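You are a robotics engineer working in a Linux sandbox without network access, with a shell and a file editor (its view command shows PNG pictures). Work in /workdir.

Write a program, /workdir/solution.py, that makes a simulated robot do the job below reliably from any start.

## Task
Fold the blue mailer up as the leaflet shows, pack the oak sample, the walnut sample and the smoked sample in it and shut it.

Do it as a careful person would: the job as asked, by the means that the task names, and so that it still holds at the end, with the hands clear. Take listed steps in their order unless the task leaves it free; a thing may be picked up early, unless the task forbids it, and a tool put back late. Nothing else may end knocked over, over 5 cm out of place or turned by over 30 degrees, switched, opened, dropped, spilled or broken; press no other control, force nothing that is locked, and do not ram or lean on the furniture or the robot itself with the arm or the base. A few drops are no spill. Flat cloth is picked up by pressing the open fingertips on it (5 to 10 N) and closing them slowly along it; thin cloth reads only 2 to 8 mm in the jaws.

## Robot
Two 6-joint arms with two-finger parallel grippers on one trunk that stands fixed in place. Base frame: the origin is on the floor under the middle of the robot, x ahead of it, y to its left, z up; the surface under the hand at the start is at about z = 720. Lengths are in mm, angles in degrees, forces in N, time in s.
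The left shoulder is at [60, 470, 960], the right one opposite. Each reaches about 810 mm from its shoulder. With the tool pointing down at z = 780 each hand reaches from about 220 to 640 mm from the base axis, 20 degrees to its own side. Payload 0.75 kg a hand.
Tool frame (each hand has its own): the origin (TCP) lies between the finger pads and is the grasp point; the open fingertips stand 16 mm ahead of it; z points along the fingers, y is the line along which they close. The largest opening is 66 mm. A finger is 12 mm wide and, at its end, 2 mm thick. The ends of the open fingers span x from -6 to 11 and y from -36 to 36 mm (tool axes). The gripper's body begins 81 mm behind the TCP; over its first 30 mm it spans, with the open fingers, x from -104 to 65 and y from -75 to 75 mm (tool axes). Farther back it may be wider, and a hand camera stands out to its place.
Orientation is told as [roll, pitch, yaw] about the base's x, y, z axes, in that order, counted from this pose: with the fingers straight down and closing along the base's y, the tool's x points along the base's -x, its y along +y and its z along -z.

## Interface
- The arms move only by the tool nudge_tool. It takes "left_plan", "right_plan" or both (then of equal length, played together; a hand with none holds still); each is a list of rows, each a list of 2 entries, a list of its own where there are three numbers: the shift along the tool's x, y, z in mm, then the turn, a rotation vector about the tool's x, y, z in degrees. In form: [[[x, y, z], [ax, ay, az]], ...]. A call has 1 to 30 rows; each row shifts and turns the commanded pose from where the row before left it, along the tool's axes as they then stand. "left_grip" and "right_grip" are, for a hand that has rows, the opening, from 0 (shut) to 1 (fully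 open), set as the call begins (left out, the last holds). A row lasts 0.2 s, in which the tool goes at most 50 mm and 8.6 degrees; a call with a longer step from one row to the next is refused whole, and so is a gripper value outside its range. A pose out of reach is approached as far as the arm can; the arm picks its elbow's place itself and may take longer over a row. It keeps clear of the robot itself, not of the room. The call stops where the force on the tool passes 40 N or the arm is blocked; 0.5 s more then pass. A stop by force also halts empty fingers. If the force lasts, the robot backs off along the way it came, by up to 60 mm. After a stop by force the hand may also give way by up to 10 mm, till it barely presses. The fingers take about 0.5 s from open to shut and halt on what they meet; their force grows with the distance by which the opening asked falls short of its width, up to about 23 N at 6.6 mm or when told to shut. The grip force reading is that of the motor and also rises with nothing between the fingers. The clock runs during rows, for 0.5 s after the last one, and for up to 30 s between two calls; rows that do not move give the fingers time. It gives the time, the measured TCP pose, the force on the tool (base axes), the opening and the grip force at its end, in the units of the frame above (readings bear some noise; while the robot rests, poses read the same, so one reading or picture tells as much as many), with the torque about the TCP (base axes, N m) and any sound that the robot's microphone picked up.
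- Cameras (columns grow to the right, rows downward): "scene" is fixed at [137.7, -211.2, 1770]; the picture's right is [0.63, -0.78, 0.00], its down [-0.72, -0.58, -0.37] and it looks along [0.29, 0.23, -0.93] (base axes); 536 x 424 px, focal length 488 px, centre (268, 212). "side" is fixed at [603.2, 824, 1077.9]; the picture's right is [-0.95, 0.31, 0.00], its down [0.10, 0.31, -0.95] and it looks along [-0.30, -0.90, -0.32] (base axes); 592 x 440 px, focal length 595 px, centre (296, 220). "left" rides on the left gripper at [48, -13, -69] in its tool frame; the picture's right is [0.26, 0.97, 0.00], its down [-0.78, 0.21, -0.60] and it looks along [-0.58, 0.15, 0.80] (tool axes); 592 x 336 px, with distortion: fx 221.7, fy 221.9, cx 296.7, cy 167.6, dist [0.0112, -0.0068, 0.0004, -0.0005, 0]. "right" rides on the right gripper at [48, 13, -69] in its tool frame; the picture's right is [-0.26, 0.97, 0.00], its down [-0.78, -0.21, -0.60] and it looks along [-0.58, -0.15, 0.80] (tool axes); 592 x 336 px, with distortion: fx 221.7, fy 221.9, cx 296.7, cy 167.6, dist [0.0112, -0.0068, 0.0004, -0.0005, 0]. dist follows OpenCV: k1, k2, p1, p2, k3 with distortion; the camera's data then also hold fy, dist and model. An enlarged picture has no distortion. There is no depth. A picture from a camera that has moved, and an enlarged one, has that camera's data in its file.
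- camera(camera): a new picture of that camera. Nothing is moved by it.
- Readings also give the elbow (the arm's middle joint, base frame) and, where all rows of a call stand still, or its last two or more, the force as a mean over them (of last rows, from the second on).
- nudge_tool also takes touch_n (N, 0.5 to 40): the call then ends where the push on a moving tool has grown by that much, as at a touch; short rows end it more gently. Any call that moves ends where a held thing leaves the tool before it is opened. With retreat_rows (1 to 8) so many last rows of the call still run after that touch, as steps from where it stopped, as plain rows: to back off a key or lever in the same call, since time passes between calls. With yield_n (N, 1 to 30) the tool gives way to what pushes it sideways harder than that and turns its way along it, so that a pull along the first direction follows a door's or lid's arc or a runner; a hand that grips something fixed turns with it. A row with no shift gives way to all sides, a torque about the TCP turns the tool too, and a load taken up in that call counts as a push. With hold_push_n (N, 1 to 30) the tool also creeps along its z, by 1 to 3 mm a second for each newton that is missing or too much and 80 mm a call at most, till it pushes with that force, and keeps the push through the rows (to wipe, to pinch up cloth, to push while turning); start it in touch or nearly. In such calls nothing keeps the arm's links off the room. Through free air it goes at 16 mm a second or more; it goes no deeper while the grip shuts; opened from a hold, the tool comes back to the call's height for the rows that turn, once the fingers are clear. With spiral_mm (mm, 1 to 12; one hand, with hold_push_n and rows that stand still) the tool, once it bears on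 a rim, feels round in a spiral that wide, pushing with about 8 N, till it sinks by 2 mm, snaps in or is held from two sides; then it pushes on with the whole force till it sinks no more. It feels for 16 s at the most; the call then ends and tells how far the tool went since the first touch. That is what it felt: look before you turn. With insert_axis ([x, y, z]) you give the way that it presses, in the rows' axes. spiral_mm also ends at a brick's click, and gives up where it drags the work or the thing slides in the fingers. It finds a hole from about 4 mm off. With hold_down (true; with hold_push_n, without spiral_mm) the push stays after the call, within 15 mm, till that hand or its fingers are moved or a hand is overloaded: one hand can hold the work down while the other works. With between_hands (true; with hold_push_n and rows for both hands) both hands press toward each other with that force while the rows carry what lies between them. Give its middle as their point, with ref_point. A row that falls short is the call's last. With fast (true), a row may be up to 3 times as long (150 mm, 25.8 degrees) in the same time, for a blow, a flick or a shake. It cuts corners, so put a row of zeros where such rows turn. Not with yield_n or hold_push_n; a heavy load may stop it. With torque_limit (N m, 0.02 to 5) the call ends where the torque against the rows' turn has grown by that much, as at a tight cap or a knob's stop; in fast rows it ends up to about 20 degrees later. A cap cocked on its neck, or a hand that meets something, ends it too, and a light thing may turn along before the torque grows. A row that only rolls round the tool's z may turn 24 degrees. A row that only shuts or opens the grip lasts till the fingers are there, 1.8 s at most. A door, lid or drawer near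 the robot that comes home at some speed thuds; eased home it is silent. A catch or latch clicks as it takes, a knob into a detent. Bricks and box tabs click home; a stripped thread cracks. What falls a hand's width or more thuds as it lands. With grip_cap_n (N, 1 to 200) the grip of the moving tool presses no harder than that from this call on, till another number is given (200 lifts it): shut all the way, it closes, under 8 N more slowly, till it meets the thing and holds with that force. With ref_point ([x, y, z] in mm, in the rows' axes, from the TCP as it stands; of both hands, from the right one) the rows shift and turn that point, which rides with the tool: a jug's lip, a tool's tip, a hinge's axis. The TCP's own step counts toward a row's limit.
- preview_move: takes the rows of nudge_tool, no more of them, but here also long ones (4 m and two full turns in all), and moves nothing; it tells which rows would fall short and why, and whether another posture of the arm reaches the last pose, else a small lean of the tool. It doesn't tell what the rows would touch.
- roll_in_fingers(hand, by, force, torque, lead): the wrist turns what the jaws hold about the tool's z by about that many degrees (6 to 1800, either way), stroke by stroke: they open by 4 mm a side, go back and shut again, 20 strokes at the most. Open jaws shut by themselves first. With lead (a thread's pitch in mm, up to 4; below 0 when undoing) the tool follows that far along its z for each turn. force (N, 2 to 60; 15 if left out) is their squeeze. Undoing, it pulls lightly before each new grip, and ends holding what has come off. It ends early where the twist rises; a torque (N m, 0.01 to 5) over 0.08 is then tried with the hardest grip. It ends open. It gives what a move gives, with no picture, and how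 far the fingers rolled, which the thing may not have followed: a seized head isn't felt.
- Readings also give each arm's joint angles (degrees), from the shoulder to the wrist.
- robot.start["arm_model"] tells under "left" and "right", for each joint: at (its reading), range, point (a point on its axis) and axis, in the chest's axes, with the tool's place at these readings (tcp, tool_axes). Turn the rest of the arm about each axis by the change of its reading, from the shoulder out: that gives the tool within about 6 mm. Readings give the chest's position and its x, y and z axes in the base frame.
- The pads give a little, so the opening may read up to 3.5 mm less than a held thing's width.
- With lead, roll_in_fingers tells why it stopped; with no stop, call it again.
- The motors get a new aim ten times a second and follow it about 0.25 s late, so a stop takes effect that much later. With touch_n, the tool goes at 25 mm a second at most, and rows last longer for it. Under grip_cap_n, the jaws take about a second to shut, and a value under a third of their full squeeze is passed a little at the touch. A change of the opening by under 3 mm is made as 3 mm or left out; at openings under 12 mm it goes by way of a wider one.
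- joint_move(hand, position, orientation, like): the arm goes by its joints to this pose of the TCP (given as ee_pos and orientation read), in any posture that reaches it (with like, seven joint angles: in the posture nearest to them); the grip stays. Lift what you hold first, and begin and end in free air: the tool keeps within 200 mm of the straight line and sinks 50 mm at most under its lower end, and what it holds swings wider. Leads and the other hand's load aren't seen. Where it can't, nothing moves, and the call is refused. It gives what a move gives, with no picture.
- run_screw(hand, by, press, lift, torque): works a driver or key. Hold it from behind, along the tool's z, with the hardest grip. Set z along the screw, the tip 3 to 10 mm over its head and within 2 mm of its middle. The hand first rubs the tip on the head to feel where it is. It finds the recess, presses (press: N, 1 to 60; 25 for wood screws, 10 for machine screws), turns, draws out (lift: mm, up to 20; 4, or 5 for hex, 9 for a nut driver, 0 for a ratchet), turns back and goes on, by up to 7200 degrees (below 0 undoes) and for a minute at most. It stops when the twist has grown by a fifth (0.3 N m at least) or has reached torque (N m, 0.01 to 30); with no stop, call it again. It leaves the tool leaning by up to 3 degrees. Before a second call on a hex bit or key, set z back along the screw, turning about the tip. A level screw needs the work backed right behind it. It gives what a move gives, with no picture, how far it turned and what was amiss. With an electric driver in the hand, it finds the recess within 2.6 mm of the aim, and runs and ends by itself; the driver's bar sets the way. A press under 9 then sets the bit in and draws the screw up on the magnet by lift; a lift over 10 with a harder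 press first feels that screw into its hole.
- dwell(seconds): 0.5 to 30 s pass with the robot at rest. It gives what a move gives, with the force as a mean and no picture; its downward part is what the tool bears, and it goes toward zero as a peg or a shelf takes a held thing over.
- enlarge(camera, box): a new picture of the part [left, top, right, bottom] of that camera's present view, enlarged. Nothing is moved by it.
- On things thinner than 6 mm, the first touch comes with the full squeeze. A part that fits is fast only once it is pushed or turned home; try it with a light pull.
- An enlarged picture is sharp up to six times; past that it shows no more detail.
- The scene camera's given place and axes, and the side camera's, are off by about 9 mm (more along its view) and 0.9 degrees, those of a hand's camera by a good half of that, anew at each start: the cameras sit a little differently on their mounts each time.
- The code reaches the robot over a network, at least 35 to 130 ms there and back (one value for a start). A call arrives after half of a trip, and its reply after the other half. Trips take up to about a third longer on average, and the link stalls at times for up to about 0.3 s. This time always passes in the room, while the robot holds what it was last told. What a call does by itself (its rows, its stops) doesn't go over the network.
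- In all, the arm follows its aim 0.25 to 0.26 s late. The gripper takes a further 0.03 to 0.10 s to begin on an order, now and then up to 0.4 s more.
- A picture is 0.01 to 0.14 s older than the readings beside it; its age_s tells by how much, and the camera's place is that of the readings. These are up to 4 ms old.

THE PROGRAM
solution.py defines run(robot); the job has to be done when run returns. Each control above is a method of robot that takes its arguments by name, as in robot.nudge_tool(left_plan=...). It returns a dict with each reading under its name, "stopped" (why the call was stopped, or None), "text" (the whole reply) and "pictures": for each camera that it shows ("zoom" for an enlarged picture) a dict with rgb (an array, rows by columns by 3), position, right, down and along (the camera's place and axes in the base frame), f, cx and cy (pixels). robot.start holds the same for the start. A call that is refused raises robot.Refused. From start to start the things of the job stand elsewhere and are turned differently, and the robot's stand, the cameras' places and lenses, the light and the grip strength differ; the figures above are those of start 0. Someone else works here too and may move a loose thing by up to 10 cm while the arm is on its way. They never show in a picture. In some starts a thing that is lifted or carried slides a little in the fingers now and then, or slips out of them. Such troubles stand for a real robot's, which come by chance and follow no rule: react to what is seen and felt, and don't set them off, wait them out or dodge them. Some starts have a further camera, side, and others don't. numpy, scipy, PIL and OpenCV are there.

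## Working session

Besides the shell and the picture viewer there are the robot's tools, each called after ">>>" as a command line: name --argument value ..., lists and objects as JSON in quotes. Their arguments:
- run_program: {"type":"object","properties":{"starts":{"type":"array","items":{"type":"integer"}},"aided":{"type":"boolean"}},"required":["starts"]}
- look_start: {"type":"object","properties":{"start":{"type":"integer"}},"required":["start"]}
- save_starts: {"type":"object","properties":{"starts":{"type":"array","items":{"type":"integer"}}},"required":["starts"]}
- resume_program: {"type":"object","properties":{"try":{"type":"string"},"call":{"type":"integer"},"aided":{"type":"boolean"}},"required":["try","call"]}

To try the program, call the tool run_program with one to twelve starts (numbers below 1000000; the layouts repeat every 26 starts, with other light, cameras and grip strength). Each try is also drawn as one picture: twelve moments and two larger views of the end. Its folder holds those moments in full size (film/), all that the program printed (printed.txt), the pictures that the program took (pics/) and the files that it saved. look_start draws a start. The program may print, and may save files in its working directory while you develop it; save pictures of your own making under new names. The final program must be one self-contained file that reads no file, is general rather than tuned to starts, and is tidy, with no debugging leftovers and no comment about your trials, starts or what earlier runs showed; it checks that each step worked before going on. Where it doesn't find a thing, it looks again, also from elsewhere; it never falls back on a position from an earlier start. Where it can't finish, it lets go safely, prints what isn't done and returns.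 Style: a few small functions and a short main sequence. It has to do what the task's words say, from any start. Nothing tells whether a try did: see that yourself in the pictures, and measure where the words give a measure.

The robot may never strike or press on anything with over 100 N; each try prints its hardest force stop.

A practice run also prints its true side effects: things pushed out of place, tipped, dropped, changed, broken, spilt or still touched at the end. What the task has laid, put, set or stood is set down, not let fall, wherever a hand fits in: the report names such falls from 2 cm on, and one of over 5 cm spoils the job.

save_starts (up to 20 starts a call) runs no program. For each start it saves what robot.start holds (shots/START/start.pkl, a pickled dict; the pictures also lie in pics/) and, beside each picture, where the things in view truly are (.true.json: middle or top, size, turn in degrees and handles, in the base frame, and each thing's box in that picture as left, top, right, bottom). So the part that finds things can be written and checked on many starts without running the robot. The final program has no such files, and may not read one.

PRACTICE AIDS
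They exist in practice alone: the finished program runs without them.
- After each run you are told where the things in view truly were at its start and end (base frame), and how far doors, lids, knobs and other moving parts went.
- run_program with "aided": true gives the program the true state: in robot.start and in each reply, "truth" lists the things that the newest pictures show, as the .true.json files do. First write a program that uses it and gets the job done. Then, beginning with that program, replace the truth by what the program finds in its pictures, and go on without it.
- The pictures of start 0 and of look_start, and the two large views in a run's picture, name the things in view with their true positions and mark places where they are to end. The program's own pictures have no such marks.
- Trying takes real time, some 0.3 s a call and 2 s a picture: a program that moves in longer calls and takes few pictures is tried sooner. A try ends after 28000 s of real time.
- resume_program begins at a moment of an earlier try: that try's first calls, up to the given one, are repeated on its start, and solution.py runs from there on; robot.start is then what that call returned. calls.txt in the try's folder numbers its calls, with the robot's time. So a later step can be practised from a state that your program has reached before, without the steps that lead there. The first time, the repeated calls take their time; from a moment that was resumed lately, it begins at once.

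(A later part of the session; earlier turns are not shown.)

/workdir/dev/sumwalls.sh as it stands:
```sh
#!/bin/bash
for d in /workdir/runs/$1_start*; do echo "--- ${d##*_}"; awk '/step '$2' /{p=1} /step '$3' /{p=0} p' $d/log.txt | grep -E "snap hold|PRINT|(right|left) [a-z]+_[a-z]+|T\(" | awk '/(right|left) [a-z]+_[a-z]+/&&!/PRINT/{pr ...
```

>>> run_program --starts '[27,33,55,34]' --aided true

```text
start 27: the program ran to its end; ended at 858 s after 404 calls; force stops 1, the hardest at 40 N; side effects: post box front is still touched; picture: runs/056_start27/film.png
truly, at the start (base frame, mm): blue mailer middle [321.0, -21.0, 721.0], turned -107.0 degrees; oak sample middle [636.0, 219.0, 728.0], turned 31.0 degrees; blue mailer inside top [325.0, -22.0, 723.0], turned -107.0 degrees; walnut sample middle [521.0, 218.0, 728.0], turned 79.0 degrees; smoked sample middle [570.0, -425.0, 728.0], turned 93.0 degrees; blue mailer right outer wall middle [287.0, -135.0, 721.0], turned to -0.0 degrees (shut 90.0, open 0.0); blue mailer right back ear middle [367.0, -147.0, 721.0], turned to 0.0 degrees (shut 90.0, open 0.0); blue mailer left inner wall middle [375.0, 157.0, 721.0], turned to -0.0 degrees (shut 90.0, open 0.0); blue mailer right wall top middle [277.0, -167.0, 721.0], turned to -0.0 degrees (shut 90.0, open 0.0); blue mailer left wall top middle [365.0, 126.0, 721.0], turned to -0.0 degrees (shut 90.0, open 0.0); blue mailer right inner wall middle [268.0, -199.0, 721.0], turned to -0.0 degrees (shut 90.0, open 0.0); blue mailer back wall middle [400.0, -44.0, 721.0], turned to -0.0 degrees (shut 90.0, open 0.0); blue mailer left outer wall middle [355.0, 93.0, 721.0], turned to -0.0 degrees (shut 90.0, open 0.0); blue mailer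 right front ear middle [213.0, -101.0, 721.0], turned to -0.0 degrees (shut 90.0, open 0.0); blue mailer right lid wing middle [448.0, -163.0, 721.0], turned to 0.0 degrees (shut 90.0, open 0.0); blue mailer left front ear middle [275.0, 105.0, 721.0], turned to -0.0 degrees (shut 90.0, open 0.0)
truly, at the end (base frame, mm): blue mailer middle [374.0, -11.0, 722.0], turned -89.0 degrees; oak sample middle [636.0, 219.0, 728.0], turned 31.0 degrees; blue mailer inside top [378.0, -11.0, 723.0], turned -89.0 degrees; walnut sample middle [521.0, 218.0, 728.0], turned 79.0 degrees; smoked sample middle [570.0, -425.0, 728.0], turned 93.0 degrees; blue mailer right front ear middle [347.0, -96.0, 751.0], turned to 90.4 degrees (shut 90.0, open 0.0); blue mailer front wall middle [323.0, -12.0, 752.0], turned to 89.4 degrees (shut 90.0, open 0.0); blue mailer right outer wall middle [376.0, -130.0, 722.0], turned to 0.7 degrees (shut 90.0, open 0.0); blue mailer right back ear middle [414.0, -96.0, 756.0], turned to 89.0 degrees (shut 90.0, open 0.0); blue mailer right wall top middle [377.0, -164.0, 722.0], turned to 0.9 degrees (shut 90.0, open 0.0); blue mailer back wall middle [434.0, -10.0, 751.0], turned to 73.9 degrees (shut 90.0, open 0.0); blue mailer left front ear middle [344.0, 73.0, 751.0], turned to 92.3 degrees (shut 90.0, open 0.0); blue mailer right inner wall middle [378.0, -197.0, 723.0], turned to 0.2 degrees (shut 90.0, open 0.0); blue mailer right lid wing middle [458.0, -109.0, 828.0], turned to 0.8 degrees (shut 90.0, open 0.0); blue mailer lid middle [456.0, -10.0, 828.0], turned to 0.5 degrees (shut 90.0, open 0.0); blue mailer left back ear middle [411.0, 76.0, 756.0], turned to 86.9 degrees (shut 90.0, open 0.0)
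truly, parts that move: blue mailer right outer wall turns from 90 (shut) to 0 (open) degrees: -0 at the start, -0.1 to 0.7 on the way, 0.7 at the end; blue mailer right back ear turns from 90 (shut) to 0 (open) degrees: 0 at the start, -30.7 to 152.9 on the way, 89 at the end; blue mailer left inner wall turns from 90 (shut) to 0 (open) degrees: -0 at the start, -0 to 0.8 on the way, 0.4 at the end; blue mailer right wall top turns from 90 (shut) to 0 (open) degrees: -0 at the start, -0.3 to 1.1 on the way, 0.9 at the end; blue mailer left wall top turns from 90 (shut) to 0 (open) degrees: -0 at the start, -0.6 to 0.5 on the way, -0.2 at the end; blue mailer right inner wall turns from 90 (shut) to 0 (open) degrees: -0 at the start, -0 to 0.4 on the way, 0.2 at the end; blue mailer back wall turns from 90 (shut) to 0 (open) degrees: -0 at the start, -0 to 149 on the way, 73.9 at the end; blue mailer left outer wall turns from 90 (shut) to 0 (open) degrees: -0 at the start, -0.7 to 0.8 on the way, 0.6 at the end
lift front: stopped in row 8 (left hand): the force on the tool passed its limit at 40 N (the readings are from after the stop); the commanded pose is now the measured one
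The mailer is folded, packed and shut.

start 33: the program ran to its end; ended at 778 s after 366 calls; force stops 0; side effects: post box front is still touched; picture: runs/056_start33/film.png
truly, at the start (base frame, mm): blue mailer middle [350.0, -101.0, 721.0], turned -97.0 degrees; oak sample middle [438.0, 324.0, 728.0], turned -170.0 degrees; blue mailer inside top [354.0, -102.0, 723.0], turned -97.0 degrees; walnut sample middle [485.0, 185.0, 728.0], turned -5.0 degrees; smoked sample middle [451.0, -335.0, 728.0], turned 119.0 degrees; blue mailer right back ear middle [417.0, -218.0, 721.0], turned to 0.0 degrees (shut 90.0, open 0.0); blue mailer right lid wing middle [499.0, -220.0, 721.0], turned to 0.0 degrees (shut 90.0, open 0.0); blue mailer right outer wall middle [335.0, -219.0, 721.0], turned to -0.0 degrees (shut 90.0, open 0.0); blue mailer right wall top middle [331.0, -253.0, 721.0], turned to -0.0 degrees (shut 90.0, open 0.0); blue mailer back wall middle [432.0, -112.0, 721.0], turned to -0.0 degrees (shut 90.0, open 0.0); blue mailer right inner wall middle [327.0, -286.0, 721.0], turned to -0.0 degrees (shut 90.0, open 0.0); blue mailer lid middle [511.0, -122.0, 721.0], turned to -0.0 degrees (shut 90.0, open 0.0); blue mailer left inner wall middle [374.0, 83.0, 721.0], turned to -0.0 degrees (shut 90.0, open 0.0); blue mailer left wall top middle [369.0, 50.0, 721.0], turned to -0.0 degrees (shut 90.0, open 0.0); blue mailer tuck flap middle [587.0, -131.0, 721.0], turned to -0.0 degrees (shut 90.0, open 0.0); blue mailer right front ear middle [257.0, -198.0, 721.0], turned to -0.0 degrees (shut 90.0, open 0.0)
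truly, at the end (base frame, mm): blue mailer middle [380.0, -12.0, 722.0], turned -92.0 degrees; oak sample middle [438.0, 324.0, 728.0], turned -170.0 degrees; blue mailer inside top [384.0, -12.0, 723.0], turned -92.0 degrees; walnut sample middle [485.0, 185.0, 728.0], turned -5.0 degrees; smoked sample middle [451.0, -335.0, 728.0], turned 119.0 degrees; blue mailer right front ear middle [348.0, -98.0, 751.0], turned to 85.3 degrees (shut 90.0, open 0.0); blue mailer front wall middle [328.0, -10.0, 752.0], turned to 89.2 degrees (shut 90.0, open 0.0); blue mailer right outer wall middle [377.0, -131.0, 722.0], turned to 0.3 degrees (shut 90.0, open 0.0); blue mailer right back ear middle [416.0, -99.0, 756.0], turned to 86.5 degrees (shut 90.0, open 0.0); blue mailer right wall top middle [376.0, -164.0, 722.0], turned to 1.0 degrees (shut 90.0, open 0.0); blue mailer back wall middle [441.0, -13.0, 751.0], turned to 73.0 degrees (shut 90.0, open 0.0); blue mailer left front ear middle [353.0, 76.0, 751.0], turned to 86.1 degrees (shut 90.0, open 0.0); blue mailer right inner wall middle [375.0, -197.0, 723.0], turned to 0.1 degrees (shut 90.0, open 0.0); blue mailer right lid wing middle [460.0, -113.0, 828.0], turned to 1.2 degrees (shut 90.0, open 0.0); blue mailer lid middle [463.0, -14.0, 828.0], turned to 0.7 degrees (shut 90.0, open 0.0); blue mailer left back ear middle [421.0, 72.0, 756.0], turned to 89.0 degrees (shut 90.0, open 0.0)
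truly, parts that move: blue mailer right back ear turns from 90 (shut) to 0 (open) degrees: 0 at the start, -34.2 to 148.9 on the way, 86.5 at the end; blue mailer right lid wing turns from 90 (shut) to 0 (open) degrees: 0 at the start, 0 to 13.6 on the way, 1.2 at the end; blue mailer right outer wall turns from 90 (shut) to 0 (open) degrees: -0 at the start, -0 to 0.3 on the way, 0.3 at the end; blue mailer right wall top turns from 90 (shut) to 0 (open) degrees: -0 at the start, -0.3 to 1.2 on the way, 1 at the end; blue mailer back wall turns from 90 (shut) to 0 (open) degrees: -0 at the start, -0 to 149.9 on the way, 73 at the end; blue mailer right inner wall turns from 90 (shut) to 0 (open) degrees: -0 at the start, -0 to 0.3 on the way, 0.1 at the end; blue mailer lid turns from 90 (shut) to 0 (open) degrees: -0 at the start, -1.5 to 14.3 on the way, 0.7 at the end; blue mailer left inner wall turns from 90 (shut) to 0 (open) degrees: -0 at the start, -0 to 0.8 on the way, 0.1 at the end
The mailer is folded, packed and shut.

start 55: the program ran to its end; ended at 747 s after 333 calls; force stops 0; side effects: post box front is still touched; picture: runs/056_start55/film.png
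truly, at the start (base frame, mm): blue mailer middle [357.0, 131.0, 721.0], turned -128.0 degrees; oak sample middle [558.0, 467.0, 728.0], turned 158.0 degrees; blue mailer inside top [360.0, 128.0, 723.0], turned -128.0 degrees; walnut sample middle [538.0, 367.0, 728.0], turned 111.0 degrees; smoked sample middle [438.0, -160.0, 728.0], turned -4.0 degrees; blue mailer left inner wall middle [472.0, 276.0, 721.0], turned to -0.0 degrees (shut 90.0, open 0.0); blue mailer left front ear middle [360.0, 265.0, 721.0], turned to -0.0 degrees (shut 90.0, open 0.0); blue mailer left wall top middle [452.0, 251.0, 721.0], turned to -0.0 degrees (shut 90.0, open 0.0); blue mailer left outer wall middle [431.0, 224.0, 721.0], turned to -0.0 degrees (shut 90.0, open 0.0); steel collar middle [423.0, 570.0, 725.0], turned 180.0 degrees; brass wing nut middle [348.0, 568.0, 730.0], turned -20.0 degrees; six-sided core middle [508.0, 635.0, 798.0], turned -90.0 degrees; blue mailer right wall top middle [263.0, 10.0, 721.0], turned to -0.0 degrees (shut 90.0, open 0.0); blue mailer right outer wall middle [284.0, 37.0, 721.0], turned to -0.0 degrees (shut 90.0, open 0.0); blue mailer right inner wall middle [242.0, -15.0, 721.0], turned to -0.0 degrees (shut 90.0, open 0.0); blue mailer right back ear middle [354.0, -4.0, 721.0], turned to 0.0 degrees (shut 90.0, open 0.0)
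truly, at the end (base frame, mm): blue mailer middle [374.0, -7.0, 722.0], turned -91.0 degrees; oak sample middle [558.0, 467.0, 728.0], turned 158.0 degrees; blue mailer inside top [378.0, -7.0, 723.0], turned -91.0 degrees; walnut sample middle [538.0, 367.0, 728.0], turned 111.0 degrees; smoked sample middle [486.0, -175.0, 728.0], turned -21.0 degrees; blue mailer right front ear middle [342.0, -93.0, 751.0], turned to 84.4 degrees (shut 90.0, open 0.0); blue mailer front wall middle [322.0, -5.0, 752.0], turned to 89.3 degrees (shut 90.0, open 0.0); blue mailer right outer wall middle [371.0, -126.0, 722.0], turned to 0.1 degrees (shut 90.0, open 0.0); blue mailer right back ear middle [410.0, -94.0, 756.0], turned to 87.4 degrees (shut 90.0, open 0.0); blue mailer right wall top middle [370.0, -160.0, 722.0], turned to 0.8 degrees (shut 90.0, open 0.0); blue mailer back wall middle [435.0, -8.0, 751.0], turned to 72.4 degrees (shut 90.0, open 0.0); blue mailer left front ear middle [347.0, 81.0, 751.0], turned to 84.9 degrees (shut 90.0, open 0.0); blue mailer right inner wall middle [369.0, -193.0, 722.0], turned to 0.1 degrees (shut 90.0, open 0.0); blue mailer right lid wing middle [454.0, -108.0, 828.0], turned to 5.9 degrees (shut 90.0, open 0.0); blue mailer lid middle [458.0, -9.0, 827.0], turned to 0.6 degrees (shut 90.0, open 0.0); blue mailer left back ear middle [415.0, 79.0, 756.0], turned to 85.7 degrees (shut 90.0, open 0.0)
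truly, parts that move: blue mailer left inner wall turns from 90 (shut) to 0 (open) degrees: -0 at the start, -0 to 0.9 on the way, 0.2 at the end; blue mailer left front ear turns from 90 (shut) to 0 (open) degrees: -0 at the start, -27.8 to 143.8 on the way, 84.9 at the end; blue mailer left wall top turns from 90 (shut) to 0 (open) degrees: -0 at the start, -0.8 to 0.4 on the way, -0.2 at the end; blue mailer left outer wall turns from 90 (shut) to 0 (open) degrees: -0 at the start, -0.4 to 0.5 on the way, 0.2 at the end; blue mailer right wall top turns from 90 (shut) to 0 (open) degrees: -0 at the start, -0.2 to 1 on the way, 0.8 at the end; blue mailer right outer wall turns from 90 (shut) to 0 (open) degrees: -0 at the start, -0 to 0.1 on the way, 0.1 at the end; blue mailer right inner wall turns from 90 (shut) to 0 (open) degrees: -0 at the start, -0 to 0.2 on the way, 0.1 at the end; blue mailer right back ear turns from 90 (shut) to 0 (open) degrees: 0 at the start, -31.3 to 150 on the way, 87.4 at the end
The mailer is folded, packed and shut.

start 34: the program ran to its end; ended at 784 s after 346 calls; force stops 0; side effects: post box front is still touched; picture: runs/056_start34/film.png
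truly, at the start (base frame, mm): blue mailer middle [281.0, -6.0, 721.0], turned -110.0 degrees; oak sample middle [526.0, 169.0, 728.0], turned -92.0 degrees; blue mailer inside top [285.0, -8.0, 723.0], turned -110.0 degrees; walnut sample middle [441.0, 312.0, 728.0], turned -146.0 degrees; smoked sample middle [446.0, -270.0, 728.0], turned -91.0 degrees; blue mailer left inner wall middle [344.0, 168.0, 721.0], turned to -0.0 degrees (shut 90.0, open 0.0); blue mailer left wall top middle [333.0, 137.0, 721.0], turned to -0.0 degrees (shut 90.0, open 0.0); blue mailer left outer wall middle [322.0, 105.0, 721.0], turned to -0.0 degrees (shut 90.0, open 0.0); six-sided core middle [458.0, 485.0, 798.0], turned -90.0 degrees; steel collar middle [373.0, 420.0, 725.0], turned 180.0 degrees; brass wing nut middle [298.0, 418.0, 730.0], turned -20.0 degrees; blue mailer left back ear middle [393.0, 67.0, 721.0], turned to 0.0 degrees (shut 90.0, open 0.0); blue mailer left front ear middle [242.0, 122.0, 721.0], turned to -0.0 degrees (shut 90.0, open 0.0); blue mailer right outer wall middle [240.0, -118.0, 721.0], turned to -0.0 degrees (shut 90.0, open 0.0); blue mailer right back ear middle [320.0, -135.0, 721.0], turned to 0.0 degrees (shut 90.0, open 0.0); blue mailer right wall top middle [229.0, -150.0, 721.0], turned to -0.0 degrees (shut 90.0, open 0.0)
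truly, at the end (base frame, mm): blue mailer middle [375.0, -8.0, 722.0], turned -91.0 degrees; oak sample middle [526.0, 169.0, 728.0], turned -92.0 degrees; blue mailer inside top [379.0, -8.0, 723.0], turned -91.0 degrees; walnut sample middle [441.0, 312.0, 728.0], turned -146.0 degrees; smoked sample middle [446.0, -270.0, 728.0], turned -91.0 degrees; blue mailer right front ear middle [344.0, -90.0, 751.0], turned to 94.7 degrees (shut 90.0, open 0.0); blue mailer front wall middle [323.0, -7.0, 752.0], turned to 89.5 degrees (shut 90.0, open 0.0); blue mailer right back ear middle [412.0, -93.0, 756.0], turned to 89.9 degrees (shut 90.0, open 0.0); blue mailer right outer wall middle [373.0, -127.0, 722.0], turned to 0.2 degrees (shut 90.0, open 0.0); blue mailer right wall top middle [373.0, -161.0, 722.0], turned to 1.0 degrees (shut 90.0, open 0.0); blue mailer back wall middle [435.0, -9.0, 751.0], turned to 73.5 degrees (shut 90.0, open 0.0); blue mailer left front ear middle [347.0, 80.0, 751.0], turned to 85.1 degrees (shut 90.0, open 0.0); blue mailer right inner wall middle [372.0, -194.0, 723.0], turned to 0.1 degrees (shut 90.0, open 0.0); blue mailer right lid wing middle [453.0, -108.0, 829.0], turned to 6.6 degrees (shut 90.0, open 0.0); blue mailer lid middle [457.0, -9.0, 828.0], turned to 0.7 degrees (shut 90.0, open 0.0); blue mailer left back ear middle [414.0, 77.0, 756.0], turned to 89.4 degrees (shut 90.0, open 0.0)
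truly, parts that move: blue mailer left inner wall turns from 90 (shut) to 0 (open) degrees: -0 at the start, -0 to 0.8 on the way, 0.3 at the end; blue mailer left wall top turns from 90 (shut) to 0 (open) degrees: -0 at the start, -0.7 to -0 on the way, -0.3 at the end; blue mailer left outer wall turns from 90 (shut) to 0 (open) degrees: -0 at the start, -0.4 to 0.8 on the way, 0.5 at the end; blue mailer left back ear turns from 90 (shut) to 0 (open) degrees: 0 at the start, -36.7 to 153.3 on the way, 89.4 at the end; blue mailer left front ear turns from 90 (shut) to 0 (open) degrees: -0 at the start, -28 to 144.4 on the way, 85.1 at the end; blue mailer right outer wall turns from 90 (shut) to 0 (open) degrees: -0 at the start, -0 to 0.3 on the way, 0.2 at the end; blue mailer right back ear turns from 90 (shut) to 0 (open) degrees: 0 at the start, -36.7 to 154.1 on the way, 89.9 at the end; blue mailer right wall top turns from 90 (shut) to 0 (open) degrees: -0 at the start, -0.2 to 1.2 on the way, 1 at the end
The mailer is folded, packed and shut.
```

```bash
cd /workdir; dev/sumwalls.sh 056 3 5;  grep -B6 -A3 -E "attempt" runs/056_start27/all.txt | sed 's/ w[0-9.]* / /g' | head -12; for s in 33 55 34; do grep -E "catch_edge" runs/056_start$s/all.txt | tail -6 | head -3| sed 's/ w[0-9.]* / /g'; done
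```

```text
--- start27
r lift_front 0: HOLD T(394,-8,-91) bw=38 fw=6 REST T(393,-8,-91) bw=38 fw=6
r lift_front 1: [lift front: stopped in row 8 (left hand): the force on the t] REST T(392,-7,-91) bw=38 fw=7
r lift_front 2: HOLD T(391,-6,-90) bw=38 fw=108 REST T(391,-6,-90) bw=38 fw=62
r crease_front 0: HOLD T(392,-7,-90) bw=38 fw=151 lfe=-38 rfe=-38 REST T(392,-7,-90) bw=38 fw=89 lfe=-17
r crease_back 0: HOLD T(376,-9,-90) lfe=-17 lid=5 rfe=-17 rlw=2 HOLD T(376,-9,-90) bw=149 fw=87 lbe=-31 rbe=-31 rfe=-17 REST T(374,-9,-90) bw=88 lbe=-14 lfe=-17
--- start33
r lift_front 0: HOLD T(393,-9,-90) bw=39 fw=106 REST T(393,-9,-90) bw=39 fw=60
r crease_front 0: HOLD T(395,-11,-89) bw=39 fw=149 lfe=-28 rfe=-28 REST T(395,-11,-89) bw=39 fw=88 lfe=-12 rfe=-12
r crease_back 0: HOLD T(376,-8,-91) lfe=-12 lid=5 rfe=-12 rlw=4 HOLD T(375,-8,-91) bw=150 fw=85 lbe=-34 rbe=-34 rfe=-12 REST T(371,-8,-92) bw=89 fw=85 lbe=-15 lfe=-12
--- start34
r lift_front 0: HOLD T(383,-8,-91) bw=38 fw=105 REST T(382,-8,-91) bw=38 fw=60 rlw=7
r crease_front 0: HOLD T(383,-8,-91) bw=38 fw=149 lfe=-28 rfe=-28 REST T(383,-8,-91) bw=38 fw=88 lfe=-12 rfe=-12
r crease_back 0: HOLD T(370,-5,-91) lfe=-12 lid=5 rfe=-12 rlw=10 HOLD T(369,-5,-91) bw=150 fw=83 lbe=-37 rbe=-37 rfe=-12 rlw=6 REST T(369,-5,-91) bw=90 fw=83 lbe=-17 lfe=-12 rlw=7
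--- start55
r lift_front 0: HOLD T(394,-6,-91) bw=40 fw=103 REST T(393,-6,-91) bw=40 fw=58 rlw=6
r crease_front 0: HOLD T(394,-7,-91) bw=39 fw=149 lfe=-28 rfe=-28 REST T(394,-7,-91) bw=39 fw=88 lfe=-12 rfe=-12
r crease_back 0: HOLD T(373,-5,-91) lfe=-12 lid=5 rfe=-12 rlw=9 HOLD T(373,-5,-91) bw=149 fw=86 lbe=-31 rbe=-31 rfe=-12 rlw=6 REST T(370,-5,-92) bw=89 fw=85 lbe=-14 lfe=-12 rlw=6
#191 t413 catch_edge:1413 | L  at[8,26,7] err[1.3,0.9,1.9] push[0,-4,-16] F[-1,3,26] | R* at[14,-86,14] err[-2.4,1.6,-0.9] push[0,0,0] F[-3,2,-5] w65.7
#192 t414 catch_edge:1413 | L  at[8,26,7] err[1.3,0.9,1.9] push[0,-4,-16] F[-1,3,26] | R* at[15,-87,14] err[-1.6,1.1,-1.5] push[0,0,0] F[-8,4,-6] w65.7
#193 t415 catch_edge:1413 | L  at[8,26,7] err[1.3,0.9,1.9] push[0,-4,-16] F[-2,4,25] | R* at[16,-87,14] err[-0.5,0.5,-0.9] push[0,0,0] F[-8,5,-6] w65.7
#194 t416 catch_edge:1414 | L  at[8,26,7] err[1.2,0.9,1.9] push[0,-4,-16] F[-1,3,27] | R* at[17,-88,10] err[-0.0,-0.2,1.4] push[0,0,0] F[6,-3,9] w65.7
#195 t417 catch_edge:1415 | L  at[8,26,7] err[1.2,0.9,1.9] push[0,-4,-16] F[0,5,25] | R* at[16,-88,10] err[-0.2,-0.3,1.4] push[0,0,-4] F[2,-1,13] w65.7
#196 t419 catch_edge:1417 | L  at[8,27,8] err[1.4,1.6,2.5] push[0,-4,-16] F[-1,0,1] | R* at[19,-78,9] err[2.3,2.6,-0.2] push[0,10,-2] F[4,0,2] w65.7
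#197 t420 attempt:1024 | L* at[8,25,7] err[0.7,-0.2,2.0] push[0,-4,-16] F[8,13,17] | R  at[17,-79,10] err[-1.5,-1.2,0.6] push[0,0,0] F[-1,-1,-1] w65.7
#198 t421 withdraw:994 | L  at[8,25,7] err[0.6,-0.3,1.8] push[0,-4,-16] F[9,13,17] | R* at[17,-80,10] err[-1.5,-1.4,0.6] push[0,0,0] F[-4,1,-2] w65.7
#199 t423 withdraw:995 | L  at[8,25,7] err[0.6,-0.4,1.8] push[0,-4,-16] F[7,13,17] | R* at[17,-80,10] err[-1.5,-1.4,0.6] push[0,0,0] F[-1,-1,-1] w65.7
#200 t424 back_off:984 | L  at[7,25,7] err[0.5,-0.5,1.8] push[0,-4,-16] F[7,13,18] | R* at[17,-80,10] err[-1.5,-1.4,0.6] push[0,0,0] F[-3,0,0] w66.0
#186 t383 catch_edge:1415 | L  at[8,26,7] err[1.4,0.4,1.7] push[0,-4,-16] F[1,5,23] | R* at[17,-87,9] err[-0.0,0.3,0.9] push[0,0,-4] F[10,-4,15] w65.8
#187 t386 catch_edge:1417 | L  at[8,26,7] err[1.4,0.3,1.6] push[0,-4,-16] F[2,5,23] | R* at[17,-82,10] err[0.2,-1.0,0.5] push[0,9,-2] F[6,-15,9] w65.9
#188 t388 catch_edge:1423 | L  at[8,26,7] err[1.4,0.4,1.6] push[0,-4,-16] F[1,6,24] | R* at[17,-69,52] err[0.4,-1.2,0.3] push[0,9,-3] F[1,-11,-1] w65.9
#160 t346 catch_edge:1415 | L  at[7,25,7] err[0.7,0.2,1.7] push[0,-4,-16] F[2,6,25] | R* at[16,-88,10] err[-0.4,-0.1,2.1] push[0,0,-4] F[4,-1,15] w65.9
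#161 t348 catch_edge:1417 | L  at[7,25,7] err[0.7,0.1,1.7] push[0,-4,-16] F[0,5,25] | R* at[17,-81,10] err[0.6,-0.4,0.1] push[0,9,-2] F[8,-15,5] w65.9
#162 t351 catch_edge:1423 | L  at[7,25,7] err[0.7,0.2,1.6] push[0,-4,-16] F[0,4,23] | R* at[17,-69,51] err[0.5,-2.3,-1.0] push[0,9,-3] F[2,-12,-2] w65.9
#169 t380 catch_edge:1415 | L  at[8,28,7] err[1.8,2.7,1.9] push[0,-4,-16] F[1,5,26] | R* at[15,-86,10] err[-1.7,2.1,1.9] push[0,0,-4] F[4,-2,11] w65.7
#170 t382 catch_edge:1417 | L  at[8,28,7] err[1.8,2.7,1.8] push[0,-4,-16] F[1,6,26] | R* at[15,-82,10] err[-1.3,-0.9,0.2] push[0,9,-2] F[5,-16,4] w66.0
#171 t385 catch_edge:1423 | L  at[8,28,7] err[1.8,2.8,1.8] push[0,-4,-16] F[0,6,26] | R* at[16,-70,50] err[-0.9,-3.4,-2.3] push[0,9,-3] F[-1,-10,-3] w66.0
```

```bash
cd /workdir; grep -E "catch_edge|lift_front" runs/056_start27/all.txt | awk -F'|' '{print $1 $3}' | sed -n '17,31p;44,60p'; dev/sumwalls.sh 056 5 6
```

```text
#119 t269 catch_edge:1413  R* at[75,180,13] err[-3.5,1.3,-1.8] push[0,0,0] F[-8,10,-4] w65.7
#120 t270 catch_edge:1413  R* at[79,179,13] err[0.2,-0.3,-2.1] push[0,0,0] F[-10,12,-6] w65.7
#121 t271 catch_edge:1413  R* at[79,179,13] err[0.4,-0.1,-2.1] push[0,0,0] F[-8,9,-6] w65.7
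#122 t272 catch_edge:1413  R* at[80,177,14] err[1.6,-2.0,-0.7] push[0,0,0] F[-8,9,-7] w65.7
#123 t273 catch_edge:1413  R* at[78,179,14] err[-0.1,0.5,-1.2] push[0,0,0] F[8,-11,3] w65.7
#124 t274 catch_edge:1414  R* at[78,181,9] err[-0.7,1.8,1.6] push[0,0,0] F[11,-11,7] w65.4
#125 t275 catch_edge:1415  R* at[78,181,9] err[-0.5,2.3,1.7] push[0,0,-4] F[4,-3,12] w64.8
#126 t277 catch_edge:1417  R* at[75,174,10] err[-1.4,1.3,0.6] push[-2,-5,-2] F[-3,11,1] w66.0
#127 t284 catch_edge:1423  R* at[76,135,102] err[-0.8,-2.9,-6.1] push[-2,-5,-2] F[-4,14,-2] w66.0
#128 t287 catch_edge:1424  R* at[76,167,46] err[-0.6,-0.2,-3.0] push[0,0,0] F[5,-8,4] w65.7
#129 t290 catch_edge:1425  R* at[80,185,10] err[-1.1,-0.8,-1.5] push[0,0,0] F[8,-12,6] w65.7
#130 t292 catch_edge:1426  R* at[78,174,10] err[3.0,6.4,-1.6] push[0,0,0] F[-7,12,-4] w66.0
#168 t369 catch_edge:1411  R* at[18,-86,76] err[1.2,1.3,-2.1] push[0,0,0] F[7,-2,2] w65.7
#169 t371 catch_edge:1412  R* at[19,-86,13] err[2.7,1.6,-1.7] push[0,0,0] F[7,-4,5] w65.7
#170 t371 catch_edge:1413  R* at[17,-87,14] err[0.0,0.7,-1.1] push[0,0,0] F[2,-1,-4] w65.7
#184 t398 lift_front:1457  R* at[45,-53,41] err[1.6,1.9,-2.9] push[0,0,0] F[6,-4,4] w65.7
#185 t399 lift_front:1458  R* at[73,-57,112] err[-0.6,2.3,-1.9] push[0,0,0] F[-6,5,-5] w65.7
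#189 t411 catch_edge:1411  R* at[18,-85,76] err[1.7,2.8,-2.2] push[0,0,0] F[8,-3,2] w65.7
#190 t413 catch_edge:1412  R* at[17,-86,13] err[0.6,1.9,-2.1] push[0,0,0] F[7,-4,5] w65.7
#191 t413 catch_edge:1413  R* at[14,-86,14] err[-2.4,1.6,-0.9] push[0,0,0] F[-3,2,-5] w65.7
#192 t414 catch_edge:1413  R* at[15,-87,14] err[-1.6,1.1,-1.5] push[0,0,0] F[-8,4,-6] w65.7
#193 t415 catch_edge:1413  R* at[16,-87,14] err[-0.5,0.5,-0.9] push[0,0,0] F[-8,5,-6] w65.7
#194 t416 catch_edge:1414  R* at[17,-88,10] err[-0.0,-0.2,1.4] push[0,0,0] F[6,-3,9] w65.7
#195 t417 catch_edge:1415  R* at[16,-88,10] err[-0.2,-0.3,1.4] push[0,0,-4] F[2,-1,13] w65.7
#196 t419 catch_edge:1417  R* at[19,-78,9] err[2.3,2.6,-0.2] push[0,10,-2] F[4,0,2] w65.7
#207 t441 catch_edge:1411  R* at[19,-84,76] err[2.6,4.1,-2.3] push[0,0,0] F[6,-2,3] w65.7
#208 t443 catch_edge:1412  R* at[21,-84,13] err[4.0,4.1,-2.0] push[0,0,0] F[7,-3,4] w65.7
#209 t444 catch_edge:1413  R* at[18,-84,13] err[1.5,3.3,-2.4] push[0,0,0] F[-2,2,-2] w65.7
#210 t445 catch_edge:1413  R* at[16,-88,13] err[-0.3,-0.3,-2.2] push[0,0,0] F[-4,2,-4] w65.7
#211 t445 catch_edge:1413  R* at[18,-85,15] err[1.7,2.6,-0.4] push[0,0,0] F[-6,2,-5] w65.7
#212 t446 catch_edge:1413  R* at[17,-85,15] err[1.0,3.1,0.2] push[0,0,0] F[-7,5,-7] w65.7
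#213 t447 catch_edge:1413  R* at[16,-87,16] err[-0.3,1.0,0.5] push[0,0,0] F[-6,3,-5] w65.7
--- start27
r swing_ear 0: HOLD T(375,-12,-91) bw=76 fw=90 lfe=-17 rbe=153 rfe=-17 REST T(375,-12,-91) bw=76 fw=90 lbe=-14 lfe=-17 rbe=89 rfe=-17
r swing_ear 0: HOLD T(375,-12,-91) bw=76 fw=89 lbe=-14 lfe=-17 rbe=89 rfe=155 REST T(375,-12,-91) bw=76 fw=90 lbe=-14 lfe=-17 rbe=89 rfe=90
l swing_ear 0: HOLD T(375,-12,-90) bw=74 fw=90 lbe=149 lfe=-17 rbe=89 rfe=90 REST T(375,-12,-90) bw=74 fw=90 lbe=87 lfe=-17 rbe=89 rfe=90
l swing_ear 0: HOLD T(374,-11,-89) bw=74 fw=88 lbe=87 lfe=159 rbe=89 rfe=90 REST T(374,-11,-89) bw=74 fw=89 lbe=87 lfe=92 rbe=89 rfe=90 [The mailer is folded, packed and shut.]
--- start33
r swing_ear 0: HOLD T(377,-11,-92) bw=74 fw=89 lfe=-12 rbe=149 rfe=-12 REST T(377,-11,-92) bw=74 fw=89 lbe=-15 lfe=-12 rbe=87 rfe=-12
r swing_ear 0: HOLD T(377,-11,-92) bw=74 fw=88 lbe=-15 lfe=-12 rbe=87 rfe=145 REST T(376,-11,-92) bw=74 fw=89 lbe=-15 lfe=-12 rbe=87 rfe=85
l swing_ear 0: HOLD T(381,-12,-92) bw=73 fw=89 lbe=153 lfe=-12 rbe=87 rfe=85 REST T(381,-12,-92) bw=73 fw=89 lbe=89 lfe=-12 rbe=87 rfe=85
l swing_ear 0: HOLD T(380,-12,-92) bw=73 fw=89 lbe=89 lfe=147 rbe=87 rfe=85 REST T(380,-12,-92) bw=73 fw=89 lbe=89 lfe=86 rbe=86 rfe=85 [The mailer is folded, packed and shut.]
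--- start34
r swing_ear 0: HOLD T(371,-7,-91) bw=76 fw=90 lfe=-12 rbe=154 rfe=-12 rlw=7 REST T(371,-7,-91) bw=76 fw=90 lbe=-17 lfe=-12 rbe=90 rfe=-12
r swing_ear 0: HOLD T(370,-8,-92) bw=76 fw=89 lbe=-17 lfe=-12 rbe=90 rfe=161 REST T(370,-8,-92) bw=76 fw=90 lbe=-17 lfe=-12 rbe=90 rfe=95
l swing_ear 0: HOLD T(375,-9,-91) bw=74 fw=90 lbe=153 lfe=-12 rbe=90 rfe=95 REST T(375,-8,-91) bw=74 fw=90 lbe=90 lfe=-12 rbe=90 rfe=95 rlw=7
l swing_ear 0: HOLD T(375,-8,-91) bw=74 fw=89 lbe=89 lfe=144 rbe=90 rfe=95 REST T(375,-8,-91) bw=74 fw=90 lbe=89 lfe=85 rbe=90 rfe=95 rlw=7 [The mailer is folded, packed and shut.]
--- start55
r swing_ear 0: HOLD T(372,-7,-92) bw=76 fw=90 lfe=-12 rbe=150 rfe=-12 rlw=6 REST T(372,-7,-92) bw=76 fw=90 lbe=-14 lfe=-12 rbe=88 rfe=-12
r swing_ear 0: HOLD T(371,-7,-93) bw=76 fw=89 lbe=-14 lfe=-12 rbe=88 rfe=143 REST T(371,-8,-93) bw=76 fw=90 lbe=-14 lfe=-12 rbe=87 rfe=84
l swing_ear 0: HOLD T(375,-8,-92) bw=72 fw=89 lbe=147 lfe=-12 rbe=87 rfe=84 REST T(375,-8,-92) bw=72 fw=89 lbe=86 lfe=-12 rbe=87 rfe=84 rlw=6
l swing_ear 0: HOLD T(374,-7,-91) bw=72 fw=89 lbe=86 lfe=144 rbe=87 rfe=84 REST T(374,-7,-91) bw=72 fw=89 lbe=86 lfe=85 rbe=87 rfe=84 rlw=6 [The mailer is folded, packed and shut.]
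```

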